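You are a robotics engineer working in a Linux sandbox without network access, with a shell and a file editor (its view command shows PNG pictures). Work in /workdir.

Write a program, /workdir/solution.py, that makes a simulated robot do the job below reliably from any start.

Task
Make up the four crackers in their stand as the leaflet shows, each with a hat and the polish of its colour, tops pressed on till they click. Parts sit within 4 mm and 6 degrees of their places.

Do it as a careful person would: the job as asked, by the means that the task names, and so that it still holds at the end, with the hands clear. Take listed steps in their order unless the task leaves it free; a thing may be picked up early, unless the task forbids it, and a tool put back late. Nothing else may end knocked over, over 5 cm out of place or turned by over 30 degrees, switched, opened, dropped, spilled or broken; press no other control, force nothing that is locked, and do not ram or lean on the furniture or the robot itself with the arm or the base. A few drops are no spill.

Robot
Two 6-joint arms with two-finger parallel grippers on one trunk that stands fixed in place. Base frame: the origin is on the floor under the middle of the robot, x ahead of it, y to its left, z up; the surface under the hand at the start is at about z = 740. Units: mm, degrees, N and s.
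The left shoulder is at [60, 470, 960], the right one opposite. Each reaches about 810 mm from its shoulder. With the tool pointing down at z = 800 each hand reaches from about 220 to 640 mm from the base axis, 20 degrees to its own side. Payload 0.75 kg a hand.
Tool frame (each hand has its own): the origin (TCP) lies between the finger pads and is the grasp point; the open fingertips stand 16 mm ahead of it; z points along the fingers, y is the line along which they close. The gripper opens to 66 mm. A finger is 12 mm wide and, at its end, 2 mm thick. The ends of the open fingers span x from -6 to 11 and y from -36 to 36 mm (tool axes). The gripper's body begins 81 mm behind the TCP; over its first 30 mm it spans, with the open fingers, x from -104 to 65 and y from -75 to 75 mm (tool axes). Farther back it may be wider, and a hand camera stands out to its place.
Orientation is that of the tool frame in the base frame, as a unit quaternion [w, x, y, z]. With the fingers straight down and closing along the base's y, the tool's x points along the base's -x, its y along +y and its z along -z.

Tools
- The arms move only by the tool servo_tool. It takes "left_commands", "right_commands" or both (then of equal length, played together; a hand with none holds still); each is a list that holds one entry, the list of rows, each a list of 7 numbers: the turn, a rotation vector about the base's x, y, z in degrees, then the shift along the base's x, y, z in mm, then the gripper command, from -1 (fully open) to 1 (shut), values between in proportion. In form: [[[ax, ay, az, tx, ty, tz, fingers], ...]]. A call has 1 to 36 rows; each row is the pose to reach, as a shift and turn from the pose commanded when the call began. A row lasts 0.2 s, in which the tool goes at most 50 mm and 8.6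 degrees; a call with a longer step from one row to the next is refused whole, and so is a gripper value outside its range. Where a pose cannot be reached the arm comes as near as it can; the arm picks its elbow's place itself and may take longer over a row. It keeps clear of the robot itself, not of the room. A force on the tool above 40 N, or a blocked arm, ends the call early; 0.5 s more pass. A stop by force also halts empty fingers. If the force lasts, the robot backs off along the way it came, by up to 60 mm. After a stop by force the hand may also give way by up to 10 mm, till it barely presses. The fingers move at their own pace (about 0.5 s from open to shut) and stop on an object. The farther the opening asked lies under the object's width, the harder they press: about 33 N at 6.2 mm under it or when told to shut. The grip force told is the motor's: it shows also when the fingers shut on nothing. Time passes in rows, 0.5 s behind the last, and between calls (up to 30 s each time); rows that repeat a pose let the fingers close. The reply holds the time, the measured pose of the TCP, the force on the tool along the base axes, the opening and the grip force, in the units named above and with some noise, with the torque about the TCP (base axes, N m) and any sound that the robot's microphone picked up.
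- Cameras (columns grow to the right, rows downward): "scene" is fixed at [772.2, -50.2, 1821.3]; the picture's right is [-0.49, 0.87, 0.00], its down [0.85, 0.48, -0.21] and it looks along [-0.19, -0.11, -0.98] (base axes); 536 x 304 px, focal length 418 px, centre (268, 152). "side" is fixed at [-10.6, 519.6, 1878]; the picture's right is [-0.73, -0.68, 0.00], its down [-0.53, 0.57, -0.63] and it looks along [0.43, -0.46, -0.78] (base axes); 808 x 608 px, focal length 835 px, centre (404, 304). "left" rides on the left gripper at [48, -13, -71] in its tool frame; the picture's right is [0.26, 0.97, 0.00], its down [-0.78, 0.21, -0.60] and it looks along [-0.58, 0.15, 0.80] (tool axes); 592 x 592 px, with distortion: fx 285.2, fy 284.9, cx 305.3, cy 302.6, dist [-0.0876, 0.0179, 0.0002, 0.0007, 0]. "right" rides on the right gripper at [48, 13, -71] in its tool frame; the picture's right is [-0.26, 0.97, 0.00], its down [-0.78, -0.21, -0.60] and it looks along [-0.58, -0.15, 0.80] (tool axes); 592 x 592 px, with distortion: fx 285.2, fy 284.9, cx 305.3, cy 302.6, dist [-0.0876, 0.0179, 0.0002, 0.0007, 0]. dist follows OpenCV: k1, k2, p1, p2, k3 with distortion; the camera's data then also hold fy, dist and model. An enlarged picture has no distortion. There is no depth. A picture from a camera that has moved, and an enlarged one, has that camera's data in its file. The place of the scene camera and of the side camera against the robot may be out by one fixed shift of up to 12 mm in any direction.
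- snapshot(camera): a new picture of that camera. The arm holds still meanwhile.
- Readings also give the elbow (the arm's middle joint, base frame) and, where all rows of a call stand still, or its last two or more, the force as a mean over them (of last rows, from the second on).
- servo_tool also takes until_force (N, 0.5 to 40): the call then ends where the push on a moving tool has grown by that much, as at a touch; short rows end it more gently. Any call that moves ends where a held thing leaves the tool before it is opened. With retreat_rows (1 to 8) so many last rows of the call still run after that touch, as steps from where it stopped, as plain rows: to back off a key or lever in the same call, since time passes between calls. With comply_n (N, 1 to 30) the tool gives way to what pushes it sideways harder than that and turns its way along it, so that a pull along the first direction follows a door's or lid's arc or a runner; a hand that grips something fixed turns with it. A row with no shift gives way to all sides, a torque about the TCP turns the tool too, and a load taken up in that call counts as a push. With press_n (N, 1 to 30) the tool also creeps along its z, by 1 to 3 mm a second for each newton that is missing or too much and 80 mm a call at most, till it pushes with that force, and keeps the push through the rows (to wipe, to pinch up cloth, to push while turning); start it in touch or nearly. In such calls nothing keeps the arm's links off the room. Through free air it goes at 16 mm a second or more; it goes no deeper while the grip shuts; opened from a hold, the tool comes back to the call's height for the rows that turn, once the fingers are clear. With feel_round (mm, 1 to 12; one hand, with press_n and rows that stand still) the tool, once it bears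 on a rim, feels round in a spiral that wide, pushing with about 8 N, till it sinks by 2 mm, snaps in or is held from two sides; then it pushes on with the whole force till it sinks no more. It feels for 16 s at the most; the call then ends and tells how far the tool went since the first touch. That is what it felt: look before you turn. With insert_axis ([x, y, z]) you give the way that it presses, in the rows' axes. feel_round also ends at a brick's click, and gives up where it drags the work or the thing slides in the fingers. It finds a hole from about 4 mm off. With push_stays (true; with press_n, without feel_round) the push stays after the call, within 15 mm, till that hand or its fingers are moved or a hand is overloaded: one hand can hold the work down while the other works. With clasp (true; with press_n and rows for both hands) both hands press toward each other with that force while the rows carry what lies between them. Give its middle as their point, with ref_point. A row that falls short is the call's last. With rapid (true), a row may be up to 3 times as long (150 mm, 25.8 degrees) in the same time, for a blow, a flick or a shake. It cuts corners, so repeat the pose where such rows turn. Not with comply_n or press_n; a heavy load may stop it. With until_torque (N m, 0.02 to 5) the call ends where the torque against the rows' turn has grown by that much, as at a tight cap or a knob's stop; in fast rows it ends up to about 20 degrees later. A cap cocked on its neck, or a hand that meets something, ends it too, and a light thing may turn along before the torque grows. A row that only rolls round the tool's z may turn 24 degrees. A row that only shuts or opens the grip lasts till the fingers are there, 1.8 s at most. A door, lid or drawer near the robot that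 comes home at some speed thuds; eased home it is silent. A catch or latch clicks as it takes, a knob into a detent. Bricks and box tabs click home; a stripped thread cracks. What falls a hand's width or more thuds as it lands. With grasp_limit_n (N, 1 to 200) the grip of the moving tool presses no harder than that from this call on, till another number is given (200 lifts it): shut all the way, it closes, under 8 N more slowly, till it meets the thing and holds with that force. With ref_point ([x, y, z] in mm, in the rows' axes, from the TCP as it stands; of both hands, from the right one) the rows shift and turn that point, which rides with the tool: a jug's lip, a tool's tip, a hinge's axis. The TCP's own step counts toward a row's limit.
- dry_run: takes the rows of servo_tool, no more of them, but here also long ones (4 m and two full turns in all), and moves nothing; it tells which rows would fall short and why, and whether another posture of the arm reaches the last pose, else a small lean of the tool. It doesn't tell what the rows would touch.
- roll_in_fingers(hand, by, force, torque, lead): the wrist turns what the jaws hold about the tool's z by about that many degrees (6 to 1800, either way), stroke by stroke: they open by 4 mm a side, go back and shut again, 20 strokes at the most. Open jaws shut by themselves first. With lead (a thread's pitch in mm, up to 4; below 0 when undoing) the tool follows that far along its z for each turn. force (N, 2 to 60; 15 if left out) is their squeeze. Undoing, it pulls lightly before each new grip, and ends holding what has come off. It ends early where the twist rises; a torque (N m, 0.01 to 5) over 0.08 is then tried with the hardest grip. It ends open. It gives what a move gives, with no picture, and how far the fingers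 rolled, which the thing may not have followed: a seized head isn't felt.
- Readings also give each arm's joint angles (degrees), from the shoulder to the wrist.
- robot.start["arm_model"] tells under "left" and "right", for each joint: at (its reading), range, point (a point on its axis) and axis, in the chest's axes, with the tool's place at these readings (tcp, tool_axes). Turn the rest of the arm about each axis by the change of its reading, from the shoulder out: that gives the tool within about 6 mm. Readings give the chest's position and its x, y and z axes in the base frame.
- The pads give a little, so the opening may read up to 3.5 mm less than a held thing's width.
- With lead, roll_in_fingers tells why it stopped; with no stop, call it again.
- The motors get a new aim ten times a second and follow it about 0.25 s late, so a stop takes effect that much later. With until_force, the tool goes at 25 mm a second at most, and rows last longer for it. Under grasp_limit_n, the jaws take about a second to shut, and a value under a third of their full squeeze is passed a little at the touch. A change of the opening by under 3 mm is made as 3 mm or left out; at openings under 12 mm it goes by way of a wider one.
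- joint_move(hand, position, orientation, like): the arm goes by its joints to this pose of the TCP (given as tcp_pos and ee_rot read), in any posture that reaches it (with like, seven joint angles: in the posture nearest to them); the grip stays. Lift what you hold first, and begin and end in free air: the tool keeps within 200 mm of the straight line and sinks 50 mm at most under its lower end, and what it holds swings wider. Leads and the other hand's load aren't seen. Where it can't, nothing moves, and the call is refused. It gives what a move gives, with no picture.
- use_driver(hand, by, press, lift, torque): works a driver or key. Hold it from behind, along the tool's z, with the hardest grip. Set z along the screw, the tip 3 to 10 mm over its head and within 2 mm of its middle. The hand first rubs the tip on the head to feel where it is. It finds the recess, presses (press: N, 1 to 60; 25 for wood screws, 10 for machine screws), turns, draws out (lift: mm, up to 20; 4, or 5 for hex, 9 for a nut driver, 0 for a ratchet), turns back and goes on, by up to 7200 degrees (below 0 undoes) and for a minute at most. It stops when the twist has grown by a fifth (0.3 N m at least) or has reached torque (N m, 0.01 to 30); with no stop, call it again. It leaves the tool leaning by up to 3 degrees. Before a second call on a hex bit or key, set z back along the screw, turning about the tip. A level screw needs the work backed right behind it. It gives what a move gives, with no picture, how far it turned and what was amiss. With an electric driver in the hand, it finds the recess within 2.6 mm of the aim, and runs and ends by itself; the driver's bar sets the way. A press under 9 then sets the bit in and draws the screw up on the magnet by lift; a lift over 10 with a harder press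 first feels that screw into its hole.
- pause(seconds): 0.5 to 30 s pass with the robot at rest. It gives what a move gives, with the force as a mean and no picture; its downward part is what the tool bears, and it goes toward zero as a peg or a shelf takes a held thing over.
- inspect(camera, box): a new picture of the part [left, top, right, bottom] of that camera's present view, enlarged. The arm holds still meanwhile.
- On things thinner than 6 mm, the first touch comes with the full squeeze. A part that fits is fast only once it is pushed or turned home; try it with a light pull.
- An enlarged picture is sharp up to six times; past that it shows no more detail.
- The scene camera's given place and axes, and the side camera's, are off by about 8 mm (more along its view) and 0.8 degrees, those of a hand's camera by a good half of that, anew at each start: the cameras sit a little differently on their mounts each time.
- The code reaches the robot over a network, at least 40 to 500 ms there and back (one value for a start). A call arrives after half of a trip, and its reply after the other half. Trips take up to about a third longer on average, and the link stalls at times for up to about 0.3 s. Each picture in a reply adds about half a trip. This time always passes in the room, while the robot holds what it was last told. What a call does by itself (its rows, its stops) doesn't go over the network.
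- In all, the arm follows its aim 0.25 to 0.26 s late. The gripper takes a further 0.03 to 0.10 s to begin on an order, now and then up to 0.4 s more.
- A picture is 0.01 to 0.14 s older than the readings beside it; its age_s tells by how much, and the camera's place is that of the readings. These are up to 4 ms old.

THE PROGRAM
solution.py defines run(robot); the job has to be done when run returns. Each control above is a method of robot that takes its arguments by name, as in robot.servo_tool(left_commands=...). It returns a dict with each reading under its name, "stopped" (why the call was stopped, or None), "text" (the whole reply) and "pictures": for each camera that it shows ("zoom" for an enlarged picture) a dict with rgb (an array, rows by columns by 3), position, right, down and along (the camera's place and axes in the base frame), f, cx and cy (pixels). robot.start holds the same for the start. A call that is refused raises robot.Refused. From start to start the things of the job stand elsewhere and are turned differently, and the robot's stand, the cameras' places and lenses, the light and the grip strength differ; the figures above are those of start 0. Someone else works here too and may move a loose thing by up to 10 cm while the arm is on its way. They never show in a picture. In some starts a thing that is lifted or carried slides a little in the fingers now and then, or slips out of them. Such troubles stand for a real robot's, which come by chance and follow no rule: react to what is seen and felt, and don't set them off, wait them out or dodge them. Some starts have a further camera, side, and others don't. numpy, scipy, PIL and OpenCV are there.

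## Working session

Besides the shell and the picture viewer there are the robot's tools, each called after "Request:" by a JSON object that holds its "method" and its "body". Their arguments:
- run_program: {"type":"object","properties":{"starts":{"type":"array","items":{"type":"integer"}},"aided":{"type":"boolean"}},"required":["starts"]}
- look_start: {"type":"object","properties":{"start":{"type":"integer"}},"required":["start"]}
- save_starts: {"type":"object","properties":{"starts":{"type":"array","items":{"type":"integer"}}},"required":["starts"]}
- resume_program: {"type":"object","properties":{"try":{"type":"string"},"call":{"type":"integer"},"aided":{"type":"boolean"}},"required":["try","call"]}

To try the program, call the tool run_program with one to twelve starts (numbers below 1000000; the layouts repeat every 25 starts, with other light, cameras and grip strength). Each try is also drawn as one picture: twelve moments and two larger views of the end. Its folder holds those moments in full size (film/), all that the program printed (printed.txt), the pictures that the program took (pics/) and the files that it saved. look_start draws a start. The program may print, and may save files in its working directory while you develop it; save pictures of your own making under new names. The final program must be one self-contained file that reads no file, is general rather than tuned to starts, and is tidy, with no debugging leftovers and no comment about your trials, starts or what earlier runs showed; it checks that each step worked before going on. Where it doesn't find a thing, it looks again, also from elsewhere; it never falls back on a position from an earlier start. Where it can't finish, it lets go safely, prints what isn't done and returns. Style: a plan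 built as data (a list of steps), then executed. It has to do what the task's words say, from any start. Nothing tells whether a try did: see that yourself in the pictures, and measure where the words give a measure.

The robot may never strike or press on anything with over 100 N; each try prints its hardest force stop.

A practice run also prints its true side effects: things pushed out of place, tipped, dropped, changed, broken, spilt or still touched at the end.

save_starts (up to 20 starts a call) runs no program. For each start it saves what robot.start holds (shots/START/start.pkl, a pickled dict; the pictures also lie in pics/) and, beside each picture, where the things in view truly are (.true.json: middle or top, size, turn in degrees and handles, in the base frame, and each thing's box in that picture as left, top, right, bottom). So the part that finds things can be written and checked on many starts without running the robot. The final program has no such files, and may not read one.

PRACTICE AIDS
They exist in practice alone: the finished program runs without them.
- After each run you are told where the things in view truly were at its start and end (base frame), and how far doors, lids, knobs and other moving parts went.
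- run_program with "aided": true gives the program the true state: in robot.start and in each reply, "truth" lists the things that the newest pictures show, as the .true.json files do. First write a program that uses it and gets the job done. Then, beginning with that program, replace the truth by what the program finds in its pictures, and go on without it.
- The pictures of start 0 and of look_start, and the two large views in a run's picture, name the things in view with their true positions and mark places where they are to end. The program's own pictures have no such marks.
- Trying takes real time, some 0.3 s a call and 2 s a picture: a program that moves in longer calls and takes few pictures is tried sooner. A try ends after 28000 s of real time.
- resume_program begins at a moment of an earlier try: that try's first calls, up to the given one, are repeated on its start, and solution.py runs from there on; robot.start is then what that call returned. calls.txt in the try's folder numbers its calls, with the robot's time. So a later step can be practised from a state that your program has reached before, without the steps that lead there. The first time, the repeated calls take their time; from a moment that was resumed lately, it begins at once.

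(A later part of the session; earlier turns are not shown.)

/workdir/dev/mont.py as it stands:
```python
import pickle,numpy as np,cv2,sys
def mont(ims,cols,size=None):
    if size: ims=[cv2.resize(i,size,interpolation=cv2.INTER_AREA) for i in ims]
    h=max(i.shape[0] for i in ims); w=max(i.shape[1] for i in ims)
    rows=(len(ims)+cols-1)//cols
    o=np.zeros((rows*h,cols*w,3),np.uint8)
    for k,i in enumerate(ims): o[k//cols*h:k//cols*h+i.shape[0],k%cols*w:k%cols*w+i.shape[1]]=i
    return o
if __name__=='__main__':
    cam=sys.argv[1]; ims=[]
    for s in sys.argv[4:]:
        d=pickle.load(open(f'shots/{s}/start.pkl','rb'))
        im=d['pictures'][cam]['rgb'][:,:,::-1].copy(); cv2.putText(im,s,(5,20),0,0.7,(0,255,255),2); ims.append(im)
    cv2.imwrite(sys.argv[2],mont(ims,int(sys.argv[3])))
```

View /workdir/dev/m1.png

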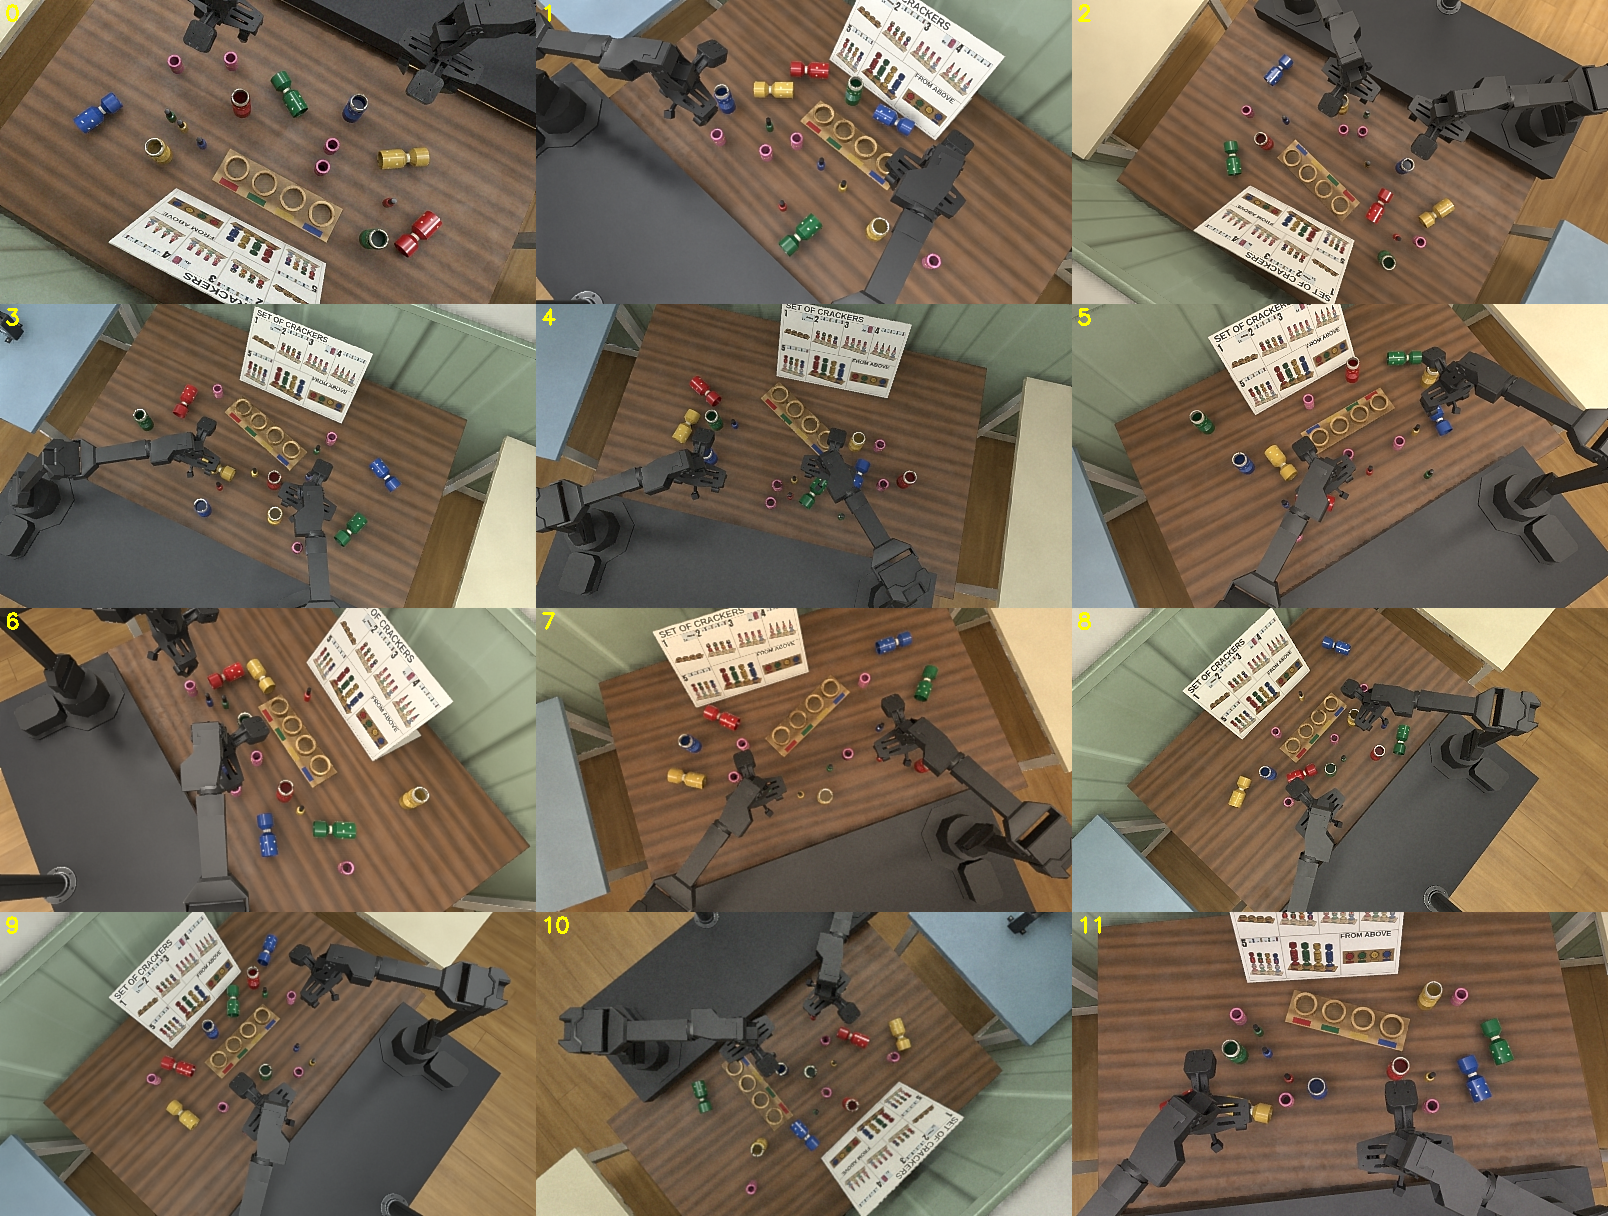

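```bash
cd /workdir; cat > solution.py <<'E'
import numpy as np, cv2
def save(r,n):
    for k,p in r['pictures'].items():
        print(n,k,{a:(b if a!='rgb' else b.shape) for a,b in p.items()})
def run(robot):
    print(robot.start.get('truth'))
    print([a for a in dir(robot) if not a.startswith('_')])
    for box in ([150,60,420,350],[160,150,290,280],[250,70,380,200],[200,230,330,360],[290,140,420,270],[270,260,450,400],[190,350,400,540]):
        r=robot.inspect(camera='side',box=box); save(r,str(box))
    for box in ([150,90,260,200],[290,150,430,260],[140,270,300,360],[300,260,400,390],[0,340,290,540]):
        r=robot.inspect(camera='left',box=box); save(r,str(box))
    for box in ([400,10,570,150],[340,160,440,270],[260,280,380,410],[240,90,310,160]):
        r=robot.inspect(camera='right',box=box); save(r,str(box))
    print(r['text'])
    r=robot.servo_tool(left_commands=[[[0,0,0,0,20,0,-1],[0,0,0,0,40,0,-1]]]); print(r['text']); print(r.keys(), r['pictures'].keys())
    r=robot.dry_run(left_commands=[[[0,0,0,0,20,0,-1],[0,0,0,500,40,0,-1]]]); print(r['text']); print(r.keys())
    r=robot.pause(seconds=0.5); print(r['text'])
E
```

```text
(no output)
```

Request:
{"method": "run_program", "body": {"starts": [0], "aided": true}}

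```text
start 0: the program ran to its end; ended at 14 s after 19 calls; force stops 0; side effects: none; picture: runs/004_start0/film.png
truly, at the start (base frame, mm): cracker stand middle [653.0, -80.0, 757.0], turned 91.0 degrees; red cracker base middle [499.0, -271.0, 791.0], turned 93.0 degrees; rolled paper hat middle [541.0, -13.0, 764.0], turned -7.0 degrees; red nail polish middle [535.0, 175.0, 773.0], turned -16.0 degrees; green cracker base middle [639.0, 174.0, 791.0], turned -54.0 degrees; rolled paper hat middle [479.0, -17.0, 764.0], turned 17.0 degrees; green nail polish middle [612.0, -420.0, 773.0], turned 81.0 degrees; gold cracker base middle [708.0, -387.0, 791.0], turned 33.0 degrees; rolled paper hat middle [402.0, -360.0, 764.0], turned -85.0 degrees; gold nail polish middle [621.0, -377.0, 773.0], turned 167.0 degrees; blue cracker base middle [367.0, -11.0, 791.0], turned 173.0 degrees; rolled paper hat middle [483.0, -484.0, 764.0], turned -157.0 degrees; blue nail polish middle [635.0, -312.0, 773.0], turned -41.0 degrees; red cracker top middle [570.0, 271.0, 764.0], turned -19.0 degrees; green cracker top middle [407.0, -180.0, 764.0], turned -121.0 degrees; gold cracker top middle [416.0, 157.0, 764.0], turned 124.0 degrees
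truly, at the end (base frame, mm): cracker stand middle [653.0, -80.0, 757.0], turned 91.0 degrees; red cracker base middle [499.0, -271.0, 791.0], turned 93.0 degrees; rolled paper hat middle [541.0, -13.0, 764.0], turned -7.0 degrees; red nail polish middle [535.0, 175.0, 773.0], turned -16.0 degrees; green cracker base middle [639.0, 174.0, 791.0], turned -54.0 degrees; rolled paper hat middle [479.0, -17.0, 764.0], turned 17.0 degrees; green nail polish middle [612.0, -420.0, 773.0], turned 81.0 degrees; gold cracker base middle [708.0, -387.0, 791.0], turned 33.0 degrees; rolled paper hat middle [402.0, -360.0, 764.0], turned -85.0 degrees; gold nail polish middle [621.0, -377.0, 773.0], turned 167.0 degrees; blue cracker base middle [367.0, -11.0, 791.0], turned 173.0 degrees; rolled paper hat middle [483.0, -484.0, 764.0], turned -157.0 degrees; blue nail polish middle [635.0, -312.0, 773.0], turned -41.0 degrees; red cracker top middle [570.0, 271.0, 764.0], turned -19.0 degrees; green cracker top middle [407.0, -180.0, 764.0], turned -121.0 degrees; gold cracker top middle [416.0, 157.0, 764.0], turned 124.0 degrees
0.049, 'rgb': (592, 592, 3)}
[240, 90, 310, 160] zoom {'position': array([ 384. , -320.2, 1072.8]), 'right': array([ 0.2536,  0.9673, -0.0031]), 'down': array([ 0.7812, -0.203 ,  0.5903]), 'along': array([ 0.5704, -0.1521, -0.8072]), 'f': 2148.9, 'cx': 538.0, 'cy': 1691.4, 'age_s': 0.042, 'rgb': (592, 592, 3)}
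7.53 times; it has an f, cx and cy of its own
clock: 11.6
left_tcp_pos: [345.6, 113.2, 1026.7]
left_ee_rot: [-0.011, 0.0, 1.0, 0.012]
left_force: [3.3, -4.4, 1.9]
left_moment: [0.06, 0.03, 0.01]
left_opening: 66.0
left_finger_force: 0.1
left_joint angles: [51.2, 21.2, 0.0, 67.2, 0.2, 93.5, 51.1]
left_elbow: [163.1, 342.1, 1218.2]
right_tcp_pos: [431.1, -333.2, 1000.6]
right_ee_rot: [-0.005, -0.001, 1.0, 0.0]
right_force: [-0.4, 0.6, -1.2]
right_moment: [0.01, -0.04, -0.02]
right_opening: 66.0
right_finger_force: 0.1
right_joint angles: [20.2, 8.2, 0.0, 91.1, 0.2, 81.3, 20.0]
right_elbow: [155.0, -435.1, 1249.0]
left joints allow a turn about the tool's z of: [220.0, -120.0]
chest position: [0.1, -0.1, 960.0]
chest axes: [[1.0, 0.0, 0.0], [0.0, 1.0, 0.0], [0.0, 0.0, 1.0]]
dict_keys(['stopped', 'text', 'clock', 'left_tcp_pos', 'left_ee_rot', 'left_force', 'left_moment', 'left_opening', 'left_finger_force', 'left_joint angles', 'left_elbow', 'right_tcp_pos', 'right_ee_rot', 'right_force', 'right_moment', 'right_opening', 'right_finger_force', 'right_joint angles', 'right_elbow', "left joints allow a turn about the tool's z of", 'chest position', 'chest axes', 'truth', 'pictures']) dict_keys([])
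left hand would fall short: row 2 (row 2: the arm is stretched; short by 364.0 mm and 0.0 degrees; no clear posture reaches the last pose from here)
dict_keys(['stopped', 'text', 'left hand would fall short', 'truth', 'pictures'])
clock: 13.5
left_tcp_pos: [345.3, 114.3, 1026.1]
left_ee_rot: [-0.012, 0.0, 1.0, 0.013]
left_force: [4.3, -5.0, 0.7]
left_mean force: [3.87, -5.23, 1.74]
left_moment: [0.07, 0.07, 0.0]
left_opening: 66.0
left_finger_force: 0.0
left_joint angles: [51.2, 21.1, 0.0, 67.6, 0.2, 93.5, 51.1]
left_elbow: [162.1, 343.0, 1219.1]
right_tcp_pos: [431.1, -333.2, 1000.6]
right_ee_rot: [-0.005, -0.001, 1.0, 0.0]
right_force: [0.7, -0.4, 0.1]
right_mean force: [-0.55, -0.1, -0.06]
right_moment: [-0.04, -0.05, 0.04]
right_opening: 66.0
right_finger_force: 0.1
right_joint angles: [20.2, 8.2, 0.0, 91.1, 0.2, 81.3, 20.0]
right_elbow: [155.0, -435.1, 1249.0]
chest position: [0.1, -0.1, 960.0]
chest axes: [[1.0, 0.0, 0.0], [0.0, 1.0, 0.0], [0.0, 0.0, 1.0]]
```

```bash
cd /workdir; ls -R runs/004_start0 | head -80; cat runs/004_start0/printed.txt | cut -c1-400 | head -30; cat runs/004_start0/calls.txt
```

```text
runs/004_start0:
calls.txt
film
film.png
pics
printed.txt
solution.py

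runs/004_start0/film:
00_0s.png
01_0s.png
02_5s.png
03_5s.png
04_5s.png
05_5s.png
06_12s.png
07_12s.png
08_12s.png
09_12s.png
10_14s.png
11_14s.png

runs/004_start0/pics:
000_left.json
000_left.png
000_right.json
000_right.png
000_scene.json
000_scene.png
000_side.json
000_side.png
001_zoom.json
001_zoom.png
002_zoom.json
002_zoom.png
003_zoom.json
003_zoom.png
004_zoom.json
004_zoom.png
005_zoom.json
005_zoom.png
006_zoom.json
006_zoom.png
007_zoom.json
007_zoom.png
008_zoom.json
008_zoom.png
009_zoom.json
009_zoom.png
011_zoom.json
011_zoom.png
012_zoom.json
012_zoom.png
013_zoom.json
013_zoom.png
014_zoom.json
014_zoom.png
015_zoom.json
015_zoom.png
016_zoom.json
016_zoom.png
017_zoom.json
017_zoom.png
[{'name': 'cracker stand', 'centre': [653.0, -80.0, 757.0], 'size': [330.0, 95.0, 34.0], 'yaw': 91.0, 'tilt': 0, 'foot_top_z': [740.0, 774.0]}, {'name': 'red cracker base', 'centre': [499.0, -271.0, 791.0], 'size': [48.0, 48.0, 102.0], 'yaw': 93.0, 'tilt': 0, 'foot_top_z': [740.0, 842.0]}, {'name': 'rolled paper hat', 'centre': [541.0, -13.0, 764.0], 'size': [32.0, 32.0, 48.0], 'yaw': -7.0, 'tilt'
['Refused', 'start']
[150, 60, 420, 350] zoom {'position': array([ -10.6,  519.6, 1878. ]), 'right': array([-0.7308, -0.6826,  0.    ]), 'down': array([-0.5298,  0.5672, -0.6306]), 'along': array([ 0.4305, -0.4608, -0.7761]), 'f': 1751.1, 'cx': 653.5, 'cy': 511.6, 'age_s': 0.026, 'rgb': (608, 808, 3)}
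[160, 150, 290, 280] zoom {'position': array([ -10.6,  519.6, 1878. ]), 'right': array([-0.7308, -0.6826,  0.    ]), 'down': array([-0.5298,  0.5672, -0.6306]), 'along': array([ 0.4305, -0.4608, -0.7761]), 'f': 3906.3, 'cx': 1241.2, 'cy': 720.2, 'age_s': 0.056, 'rgb': (608, 808, 3)}
[250, 70, 380, 200] zoom {'position': array([ -10.6,  519.6, 1878. ]), 'right': array([-0.7308, -0.6826,  0.    ]), 'down': array([-0.5298,  0.5672, -0.6306]), 'along': array([ 0.4305, -0.4608, -0.7761]), 'f': 3906.3, 'cx': 820.2, 'cy': 1094.4, 'age_s': 0.042, 'rgb': (608, 808, 3)}
[200, 230, 330, 360] zoom {'position': array([ -10.6,  519.6, 1878. ]), 'right': array([-0.7308, -0.6826,  0.    ]), 'down': array([-0.5298,  0.5672, -0.6306]), 'along': array([ 0.4305, -0.4608, -0.7761]), 'f': 3906.3, 'cx': 1054.1, 'cy': 346.1, 'age_s': 0.036, 'rgb': (608, 808, 3)}
[290, 140, 420, 270] zoom {'position': array([ -10.6,  519.6, 1878. ]), 'right': array([-0.7308, -0.6826,  0.    ]), 'down': array([-0.5298,  0.5672, -0.6306]), 'along': array([ 0.4305, -0.4608, -0.7761]), 'f': 3906.3, 'cx': 633.2, 'cy': 767.0, 'age_s': 0.032, 'rgb': (608, 808, 3)}
[270, 260, 450, 400] zoom {'position': array([ -10.6,  519.6, 1878. ]), 'right': array([-0.7308, -0.6826,  0.    ]), 'down': array([-0.5298,  0.5672, -0.6306]), 'along': array([ 0.4305, -0.4608, -0.7761]), 'f': 3627.3, 'cx': 595.1, 'cy': 191.1, 'age_s': 0.045, 'rgb': (608, 808, 3)}
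[190, 350, 400, 540] zoom {'position': array([ -10.6,  519.6, 1878. ]), 'right': array([-0.7308, -0.6826,  0.    ]), 'down': array([-0.5298,  0.5672, -0.6306]), 'along': array([ 0.4305, -0.4608, -0.7761]), 'f': 2672.7, 'cx': 752.8, 'cy': -147.2, 'age_s': 0.041, 'rgb': (608, 808, 3)}
[150, 90, 260, 200] zoom {'position': array([ 299. ,   63. , 1107.1]), 'right': array([-0.2552,  0.9668,  0.0111]), 'down': array([0.7809, 0.1994, 0.592 ]), 'along': array([ 0.5702,  0.1597, -0.8058]), 'f': 1353.2, 'cx': 801.6, 'cy': 1086.3, 'age_s': 0.025, 'rgb': (592, 592, 3)}
[290, 150, 430, 260] zoom {'position': array([ 299. ,   63. , 1107.1]), 'right': array([-0.2553,  0.9668,  0.011 ]), 'down': array([0.7809, 0.1994, 0.592 ]), 'along': array([ 0.5702,  0.1597, -0.8058]), 'f': 1160.0, 'cx': 63.8, 'cy': 706.6, 'age_s': 0.037, 'rgb': (592, 592, 3)}
[140, 270, 300, 360] zoom {'position': array([ 299. ,   63. , 1107.1]), 'right': array([-0.2553,  0.9668,  0.011 ]), 'down': array([0.7809, 0.1995, 0.592 ]), 'along': array([ 0.5702,  0.1597, -0.8058]), 'f': 1018.6, 'cx': 611.0, 'cy': 250.0, 'age_s': 0.031, 'rgb': (592, 592, 3)}
[300, 260, 400, 390] zoom {'position': array([ 299. ,   63. , 1107.1]), 'right': array([-0.2553,  0.9668,  0.0109]), 'down': array([0.7809, 0.1995, 0.592 ]), 'along': array([ 0.5702,  0.1597, -0.8058]), 'f': 1277.5, 'cx': 92.1, 'cy': 193.0, 'age_s': 0.04, 'rgb': (592, 592, 3)}
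[0, 340, 290, 540] zoom {'position': array([ 299. ,   63. , 1107.1]), 'right': array([-0.2553,  0.9668,  0.0109]), 'down': array([0.7809, 0.1995, 0.592 ]), 'along': array([ 0.5701,  0.1596, -0.8058]), 'f': 515.6, 'cx': 619.7, 'cy': 21.3, 'age_s': 0.04, 'rgb': (592, 592, 3)}
[400, 10, 570, 150] zoom {'position': array([ 384. , -320.2, 1072.8]), 'right': array([ 0.2535,  0.9673, -0.0031]), 'down': array([ 0.7812, -0.2029,  0.5904]), 'along': array([ 0.5705, -0.1521, -0.8071]), 'f': 854.3, 'cx': -293.4, 'cy': 1023.7, 'age_s': 0.03, 'rgb': (592, 592, 3)}
[340, 160, 440, 270] zoom {'position': array([ 384. , -320.2, 1072.8]), 'right': array([ 0.2535,  0.9673, -0.0031]), 'down': array([ 0.7812, -0.2029,  0.5904]), 'along': array([ 0.5705, -0.1521, -0.8071]), 'f': 1455.7, 'cx': -150.8, 'cy': 759.0, 'age_s': 0.043, 'rgb': (592, 592, 3)}
[260, 280, 380, 410] zoom {'position': array([ 384. , -320.2, 1072.8]), 'right': array([ 0.2536,  0.9673, -0.0031]), 'down': array([ 0.7812, -0.2029,  0.5903]), 'along': array([ 0.5704, -0.1521, -0.8071]), 'f': 1277.5, 'cx': 228.7, 'cy': 101.7, 'age_s': 0.049, 'rgb': (592, 592, 3)}
[240, 90, 310, 160] zoom {'position': array([ 384. , -320.2, 1072.8]), 'right': array([ 0.2536,  0.9673, -0.0031]), 'down': array([ 0.7812, -0.203 ,  0.5903]), 'along': array([ 0.5704, -0.1521, -0.8072]), 'f': 2148.9, 'cx': 538.0, 'cy': 1691.4, 'age_s': 0.042, 'rgb': (592, 592, 3)}
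7.53 times; it has an f, cx and cy of its own
clock: 11.6
left_tcp_pos: [345.6, 113.2, 1026.7]
left_ee_rot: [-0.011, 0.0, 1.0, 0.012]
left_force: [3.3, -4.4, 1.9]
left_moment: [0.06, 0.03, 0.01]
left_opening: 66.0
left_finger_force: 0.1
left_joint angles: [51.2, 21.2, 0.0, 67.2, 0.2, 93.5, 51.1]
left_elbow: [163.1, 342.1, 1218.2]
right_tcp_pos: [431.1, -333.2, 1000.6]
right_ee_rot: [-0.005, -0.001, 1.0, 0.0]
1 0.2 s inspect
2 0.9 s inspect
3 1.6 s inspect
4 2.2 s inspect
5 2.9 s inspect
6 3.5 s inspect
7 4.2 s inspect
8 4.9 s inspect
9 5.5 s inspect
10 6.2 s inspect
11 6.8 s inspect
12 7.4 s inspect
13 8.1 s inspect
14 8.7 s inspect
15 9.3 s inspect
16 10.0 s inspect
17 11.6 s servo_tool
18 12.1 s dry_run
19 13.5 s pause
```

```bash
cd /workdir; cat > dev/m.py <<'E'
import sys,cv2
sys.path.insert(0,'/workdir/dev')
from mont import mont
out,cols=sys.argv[1],int(sys.argv[2]); fs=sys.argv[3:]
sc=1
if fs[0].startswith('x'): sc=float(fs[0][1:]); fs=fs[1:]
ims=[]
for f in fs:
    i=cv2.imread(f)
    if i is None: continue
    if sc!=1: i=cv2.resize(i,None,fx=sc,fy=sc,interpolation=cv2.INTER_AREA if sc<1 else cv2.INTER_CUBIC)
    cv2.putText(i,f.split('/')[-1][:-4],(3,14),0,0.5,(0,255,255),1); ims.append(i)
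cv2.imwrite(out,mont(ims,cols))
E
P=runs/004_start0/pics; python3 dev/m.py dev/m1.png 2 $P/00[2345]_zoom.png;  python3 dev/m.py dev/m2.png 2 $P/00[167]_zoom.png $P/013_zoom.png; python3 dev/m.py dev/m3.png 3 $P/00[89]_zoom.png $P/01[1245]_zoom.png $P/01[67]_zoom.png
```

```text
(no output)
```

View /workdir/dev/m1.png

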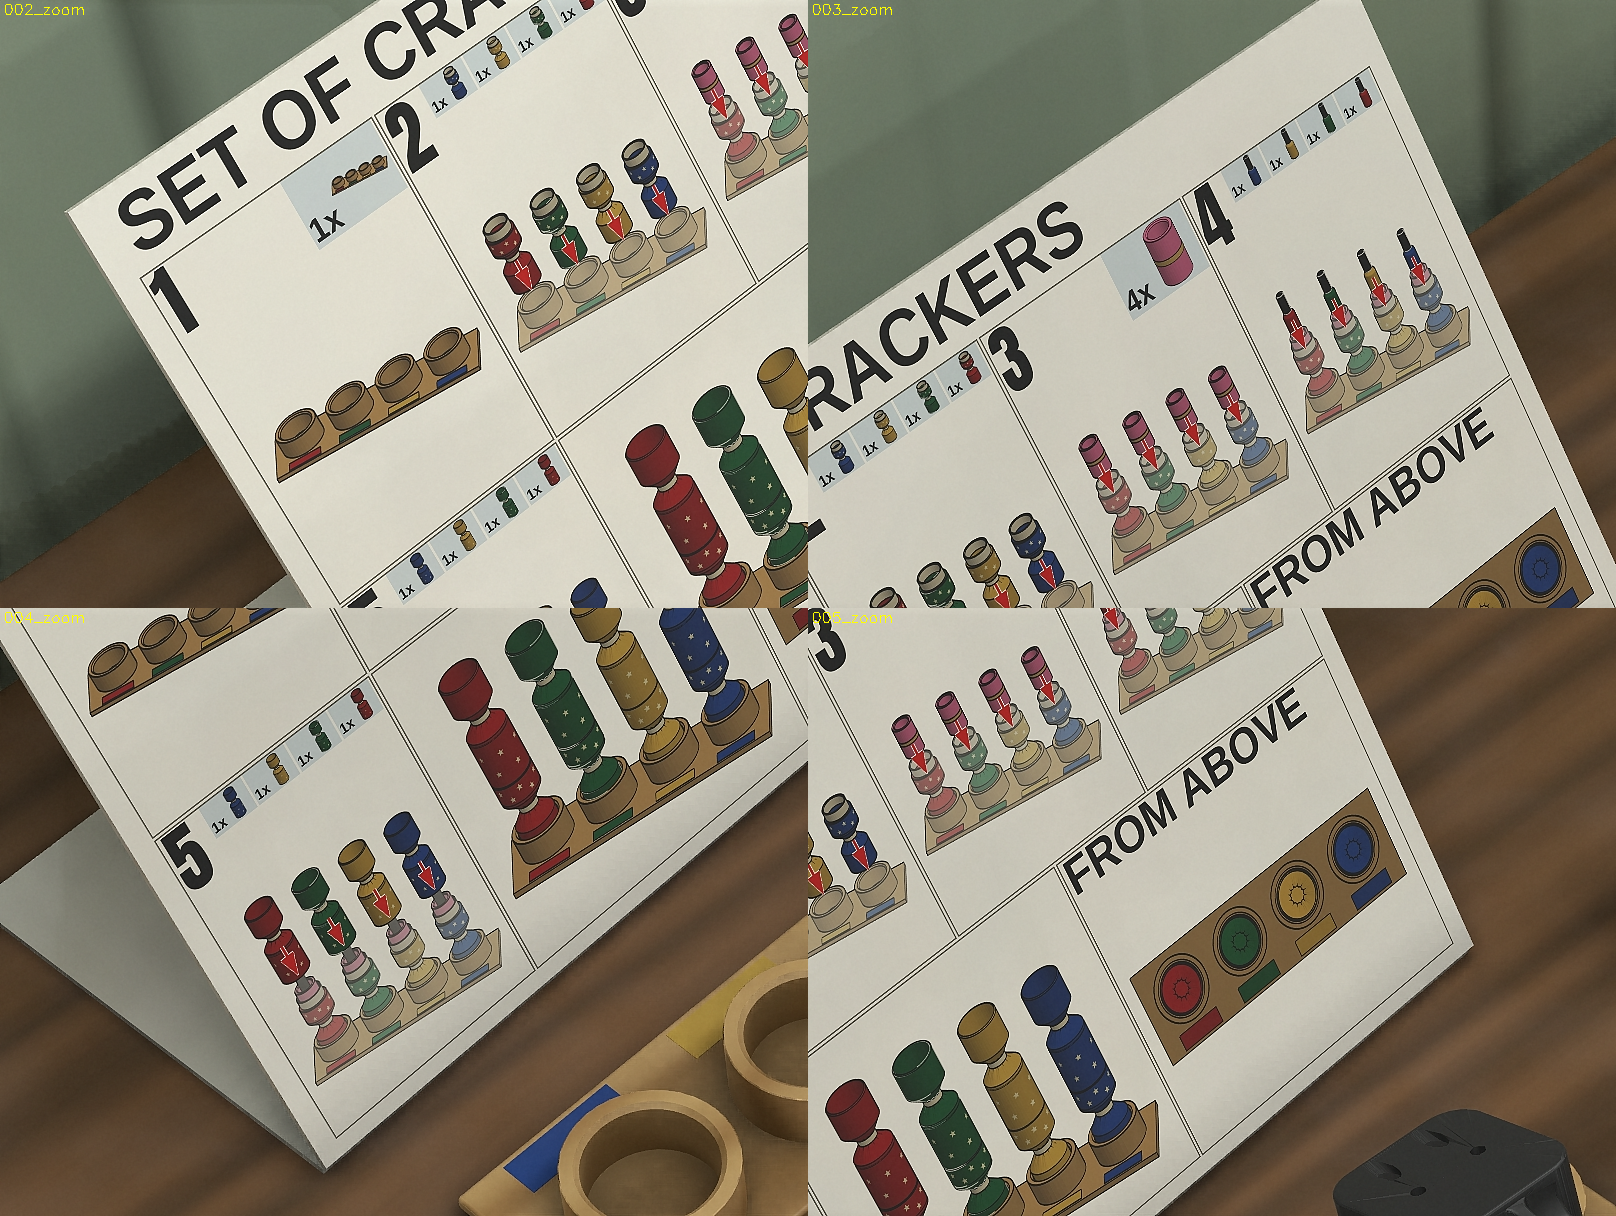

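View /workdir/dev/m2.png

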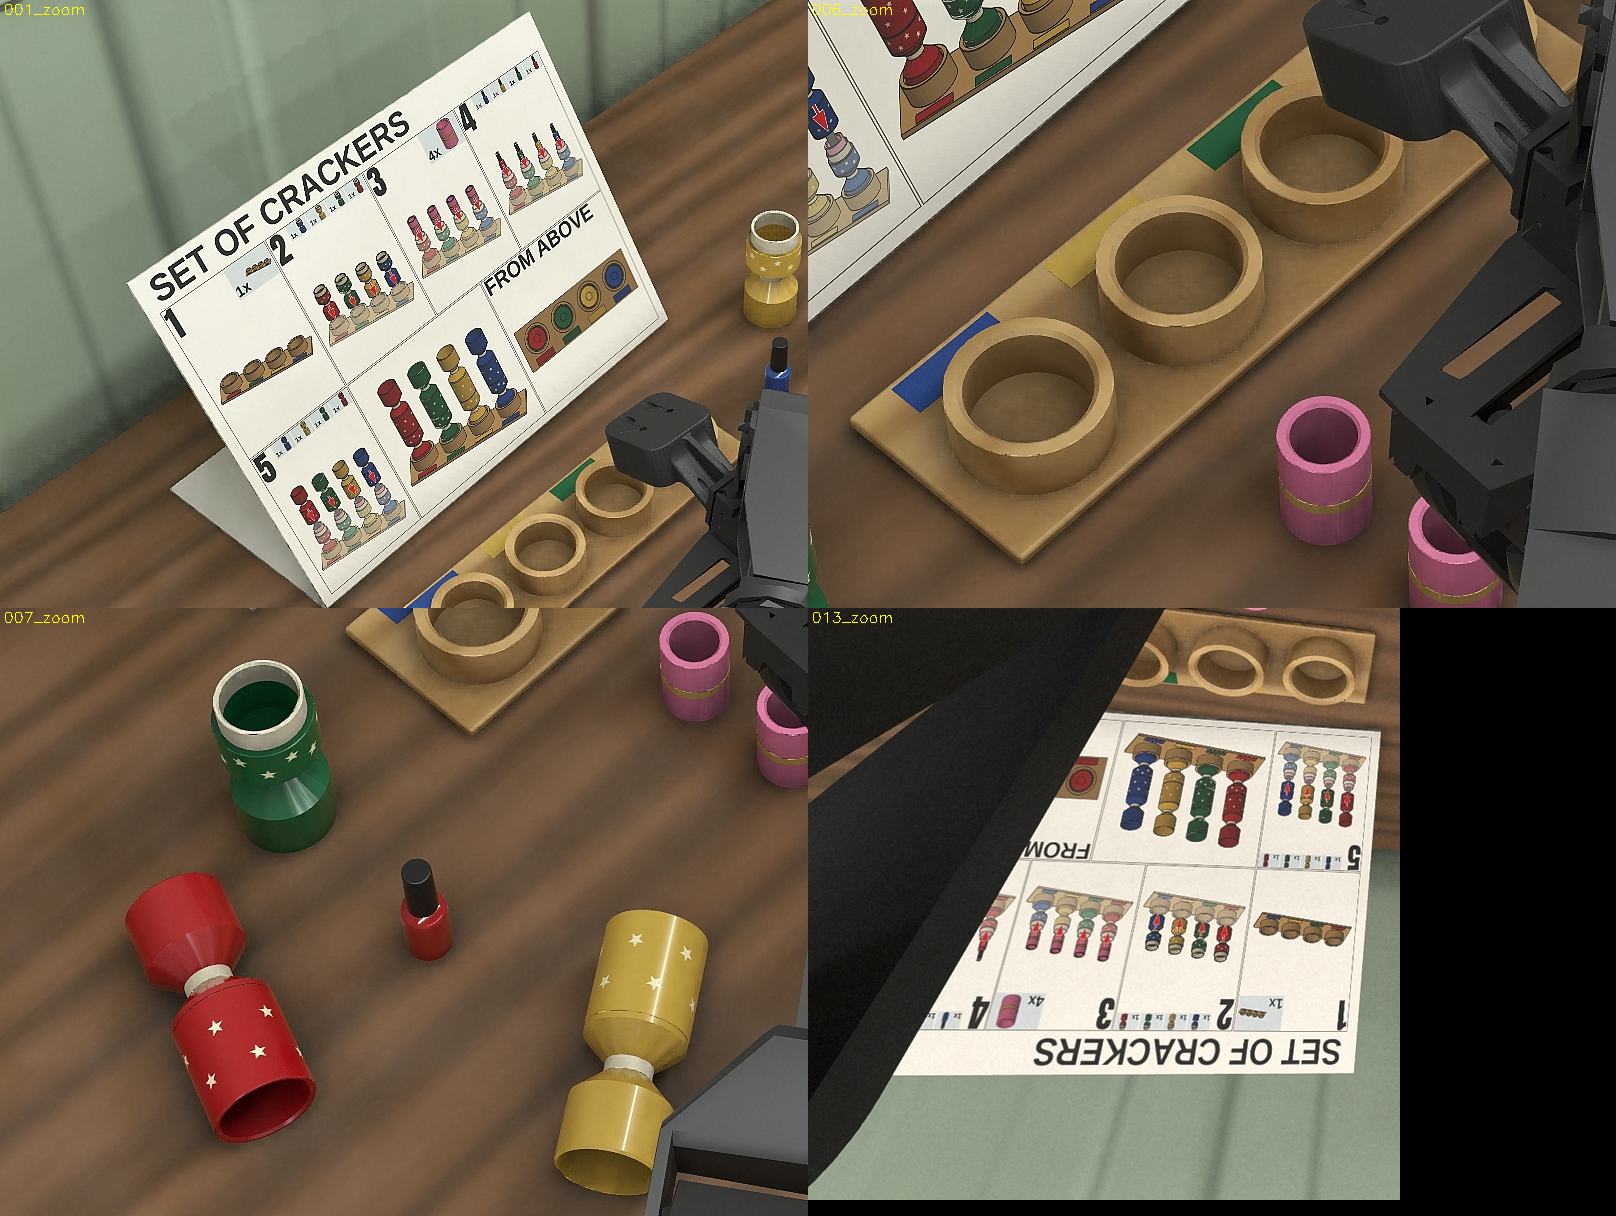

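View /workdir/dev/m3.png

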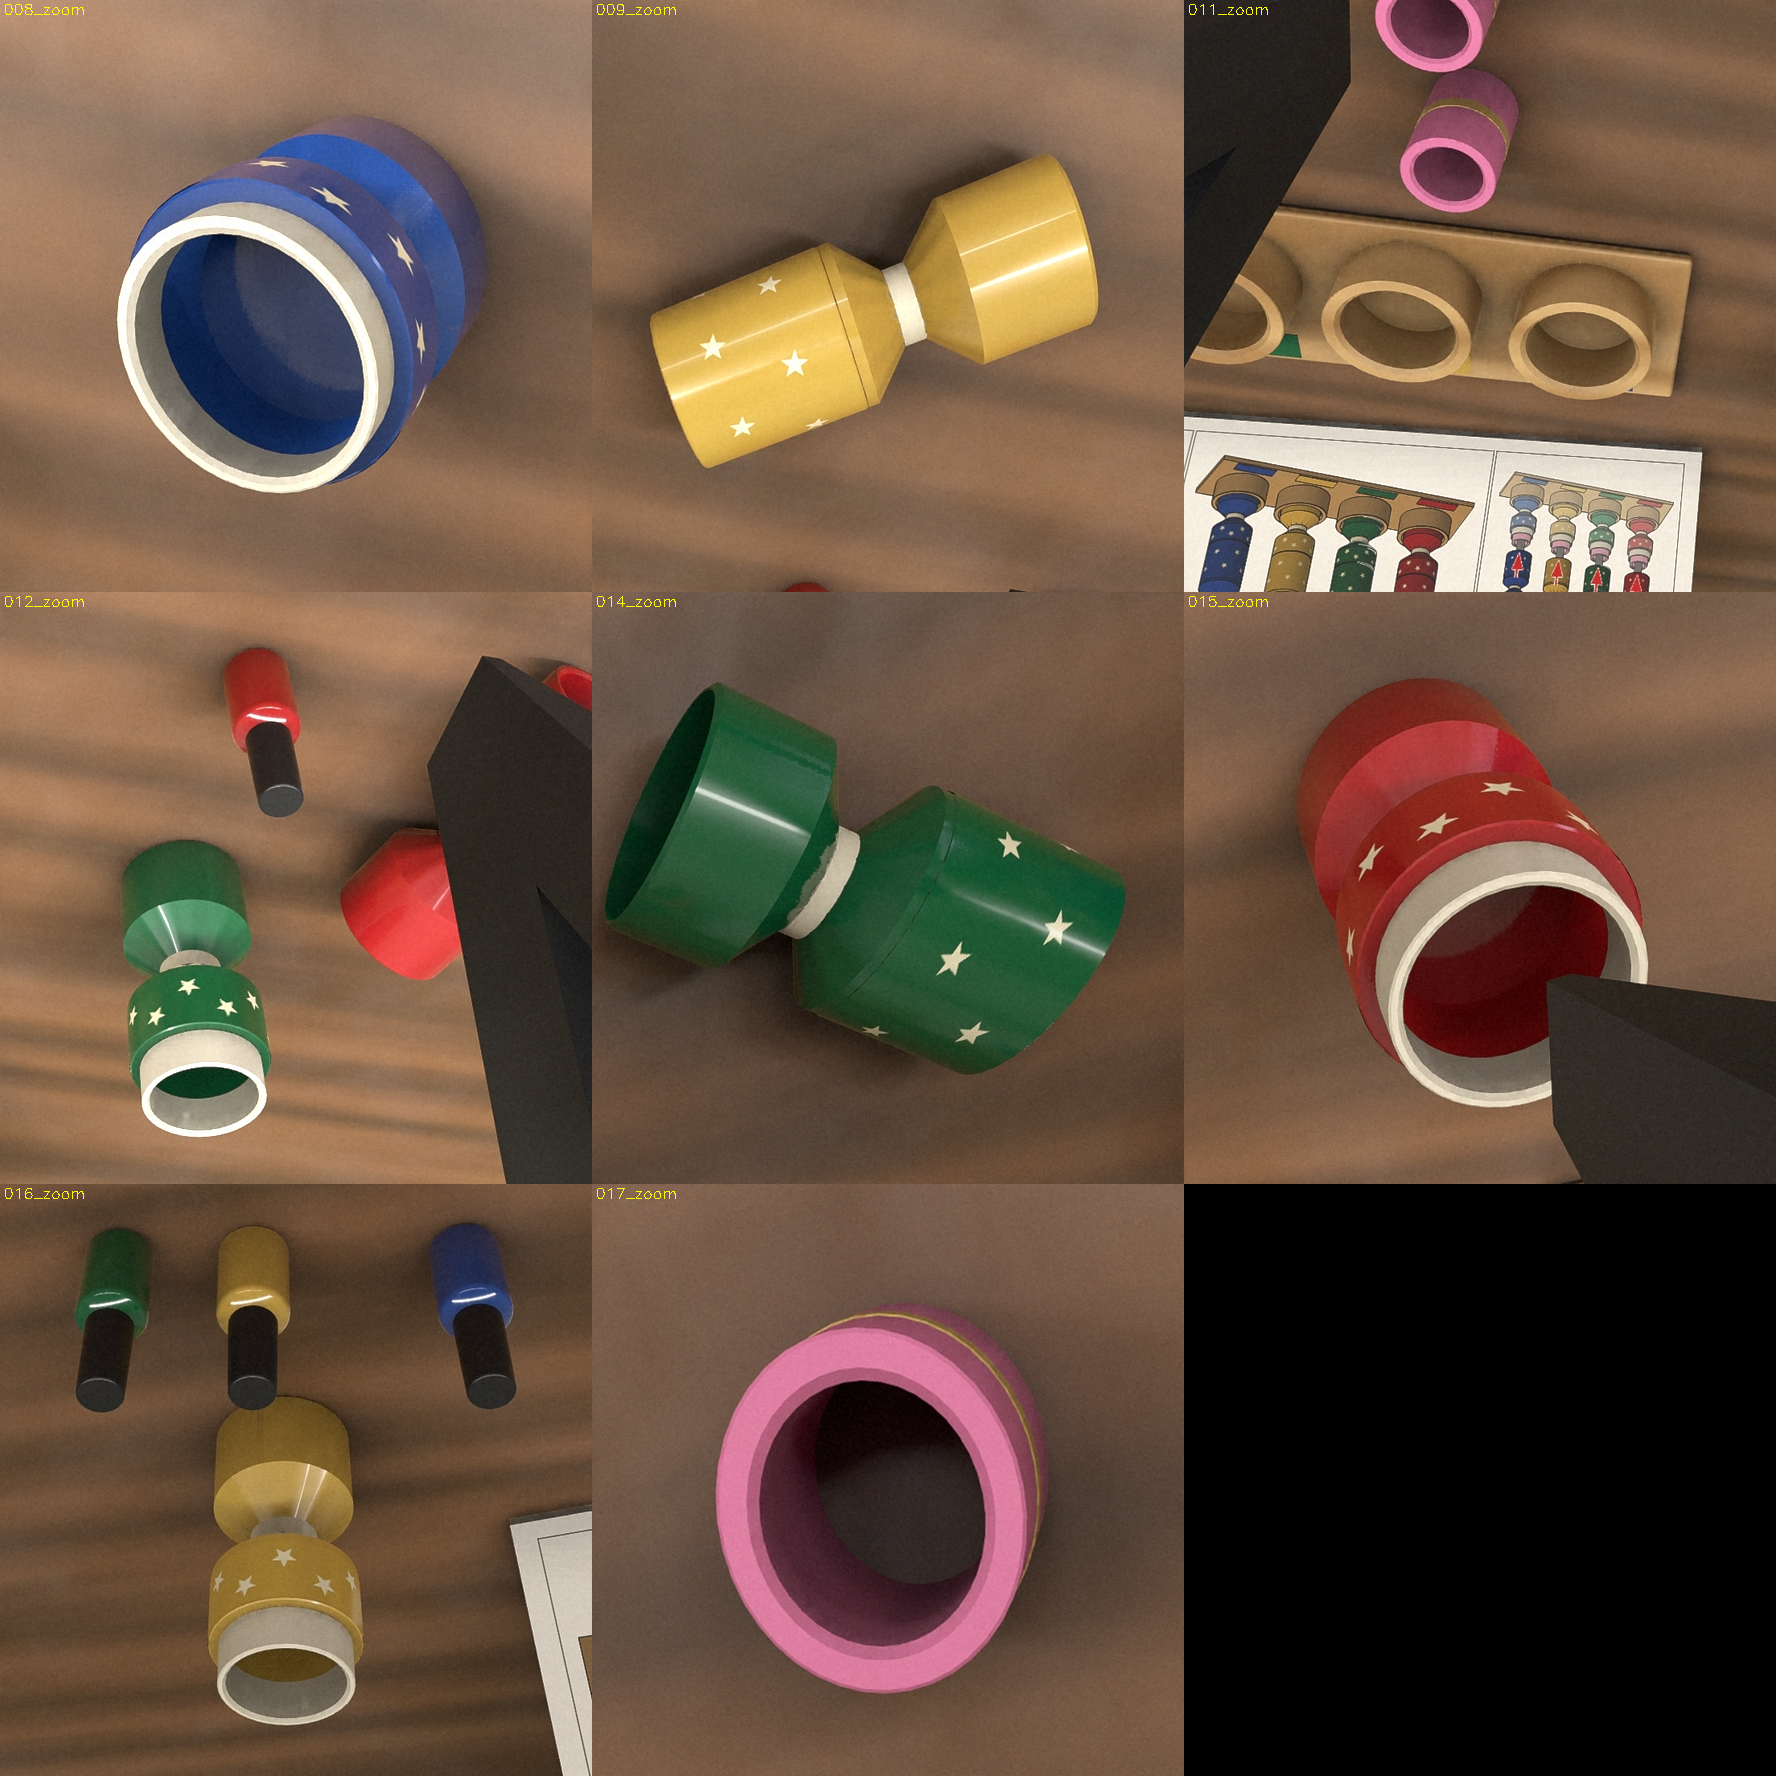

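```bash
cd /workdir; cat > dev/base0.py <<'E'
import numpy as np, cv2, pickle, time, os, sys
from scipy.spatial.transform import Rotation as Rot
np.set_printoptions(precision=1,suppress=True,linewidth=200)
def quatR(q): return Rot.from_quat([q[1],q[2],q[3],q[0]]).as_matrix()
def rv(R): return Rot.from_matrix(R).as_rotvec(degrees=True)
def vr(v): return Rot.from_rotvec(v,degrees=True).as_matrix()
R0=np.diag([-1.,1,-1])
def tool(az,tilt,flip=False):
    R=vr([0,0,az])@vr([0,-tilt,0])@R0
    return R@vr([0,0,180]) if flip else R
class A:
    def __init__(s,robot,h):
        s.r=robot; s.h=h; s.last=robot.start; s.p=np.array(robot.start[h+'_tcp_pos'],float); s.R=quatR(robot.start[h+'_ee_rot']); s.g=-1
    def meas(s): return np.array(s.last[s.h+'_tcp_pos']),quatR(s.last[s.h+'_ee_rot'])
    def rows(s,poses,**kw):
        rows=[[*rv(R@s.R.T),*(np.array(p)-s.p),s.g] for p,R in poses]
        s.last=s.r.servo_tool(**{s.h+'_commands':[[[float(x) for x in r] for r in rows]]},**kw)
        s.p,s.R=np.array(poses[-1][0],float),poses[-1][1]
        if s.last['stopped']: print('STOP',s.last['text'])
        return s.last
    def go(s,p,R=None,v=40,hold=0,**kw):
        R=s.R if R is None else R; p=np.array(p,float); w=rv(R@s.R.T)
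        n=max(1,int(np.ceil(max(np.linalg.norm(p-s.p)/v,np.linalg.norm(w)/8))))
        ps=[(s.p+(p-s.p)*k/n,vr(w*k/n)@s.R) for k in range(1,n+1)]; ps+=[ps[-1]]*hold
        for i in range(0,len(ps),36): s.rows(ps[i:i+36],**kw)
        return s.last
    def show(s,tag=''):
        p,R=s.meas(); print(tag,'t',s.last['clock'],'cmd',s.p,'err',p-s.p,rv(R@s.R.T),'F',s.last[s.h+'_force'],'q',s.last[s.h+'_joint angles'])
E
cat dev/base0.py > solution.py; cat >> solution.py <<'E'
def run(robot):
    print(os.getcwd(),os.cpu_count(),os.path.exists('/workdir/dev'))
    t=time.time(); a=np.random.rand(600,600); [a@a for _ in range(10)]; print(time.time()-t)
    a=A(robot,'right'); a.show()
    p0=np.array([600,-150,930.])
    a.go([480,-300,1000],tool(30,20)); a.show()
    a.go(p0,tool(30,50)); a.show()
    for i in range(3): a.last=robot.pause(seconds=1); a.show('pause')
    rad=np.array([.866,.5,0]); lat=np.array([-.5,.866,0]); up=np.array([0,0,1.])
    B=np.array([rad,lat,up])
    for name,d in (('rad',rad),('lat',lat),('up',up)):
        m0=a.meas()[0]
        for k in [1,2,3,4,6,8,10,9,8,7,6,5,4,2,0,-2,-4,-2,0]:
            a.go(p0+d*k); print(name,k,B@(a.meas()[0]-m0),rv(a.meas()[1]@a.R.T),B@a.last['right_force'])
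    # dither
    for off in ([0,0,0],[1,0,0],[2,0,0],[2,1,0],[2,2,0],[1,1,0],[0,0,0],[0,0,-1],[0,0,-2]):
        c=p0+np.array(off)@B
        ps=[(c+(rad+lat+up*.5)*amp*(-1)**i,a.R) for i,amp in enumerate([6,5,4,3,2,1])]+[(c,a.R)]
        a.rows(ps); print('dither',off,B@(a.meas()[0]-p0),B@a.last['right_force'])
    a.go(p0+up*40); a.show()
    for k in range(8): a.go(p0+up*(30-10*k),v=5); print('down',B@(a.meas()[0]-a.p),B@a.last['right_force'])
E
```

```text
(no output)
```

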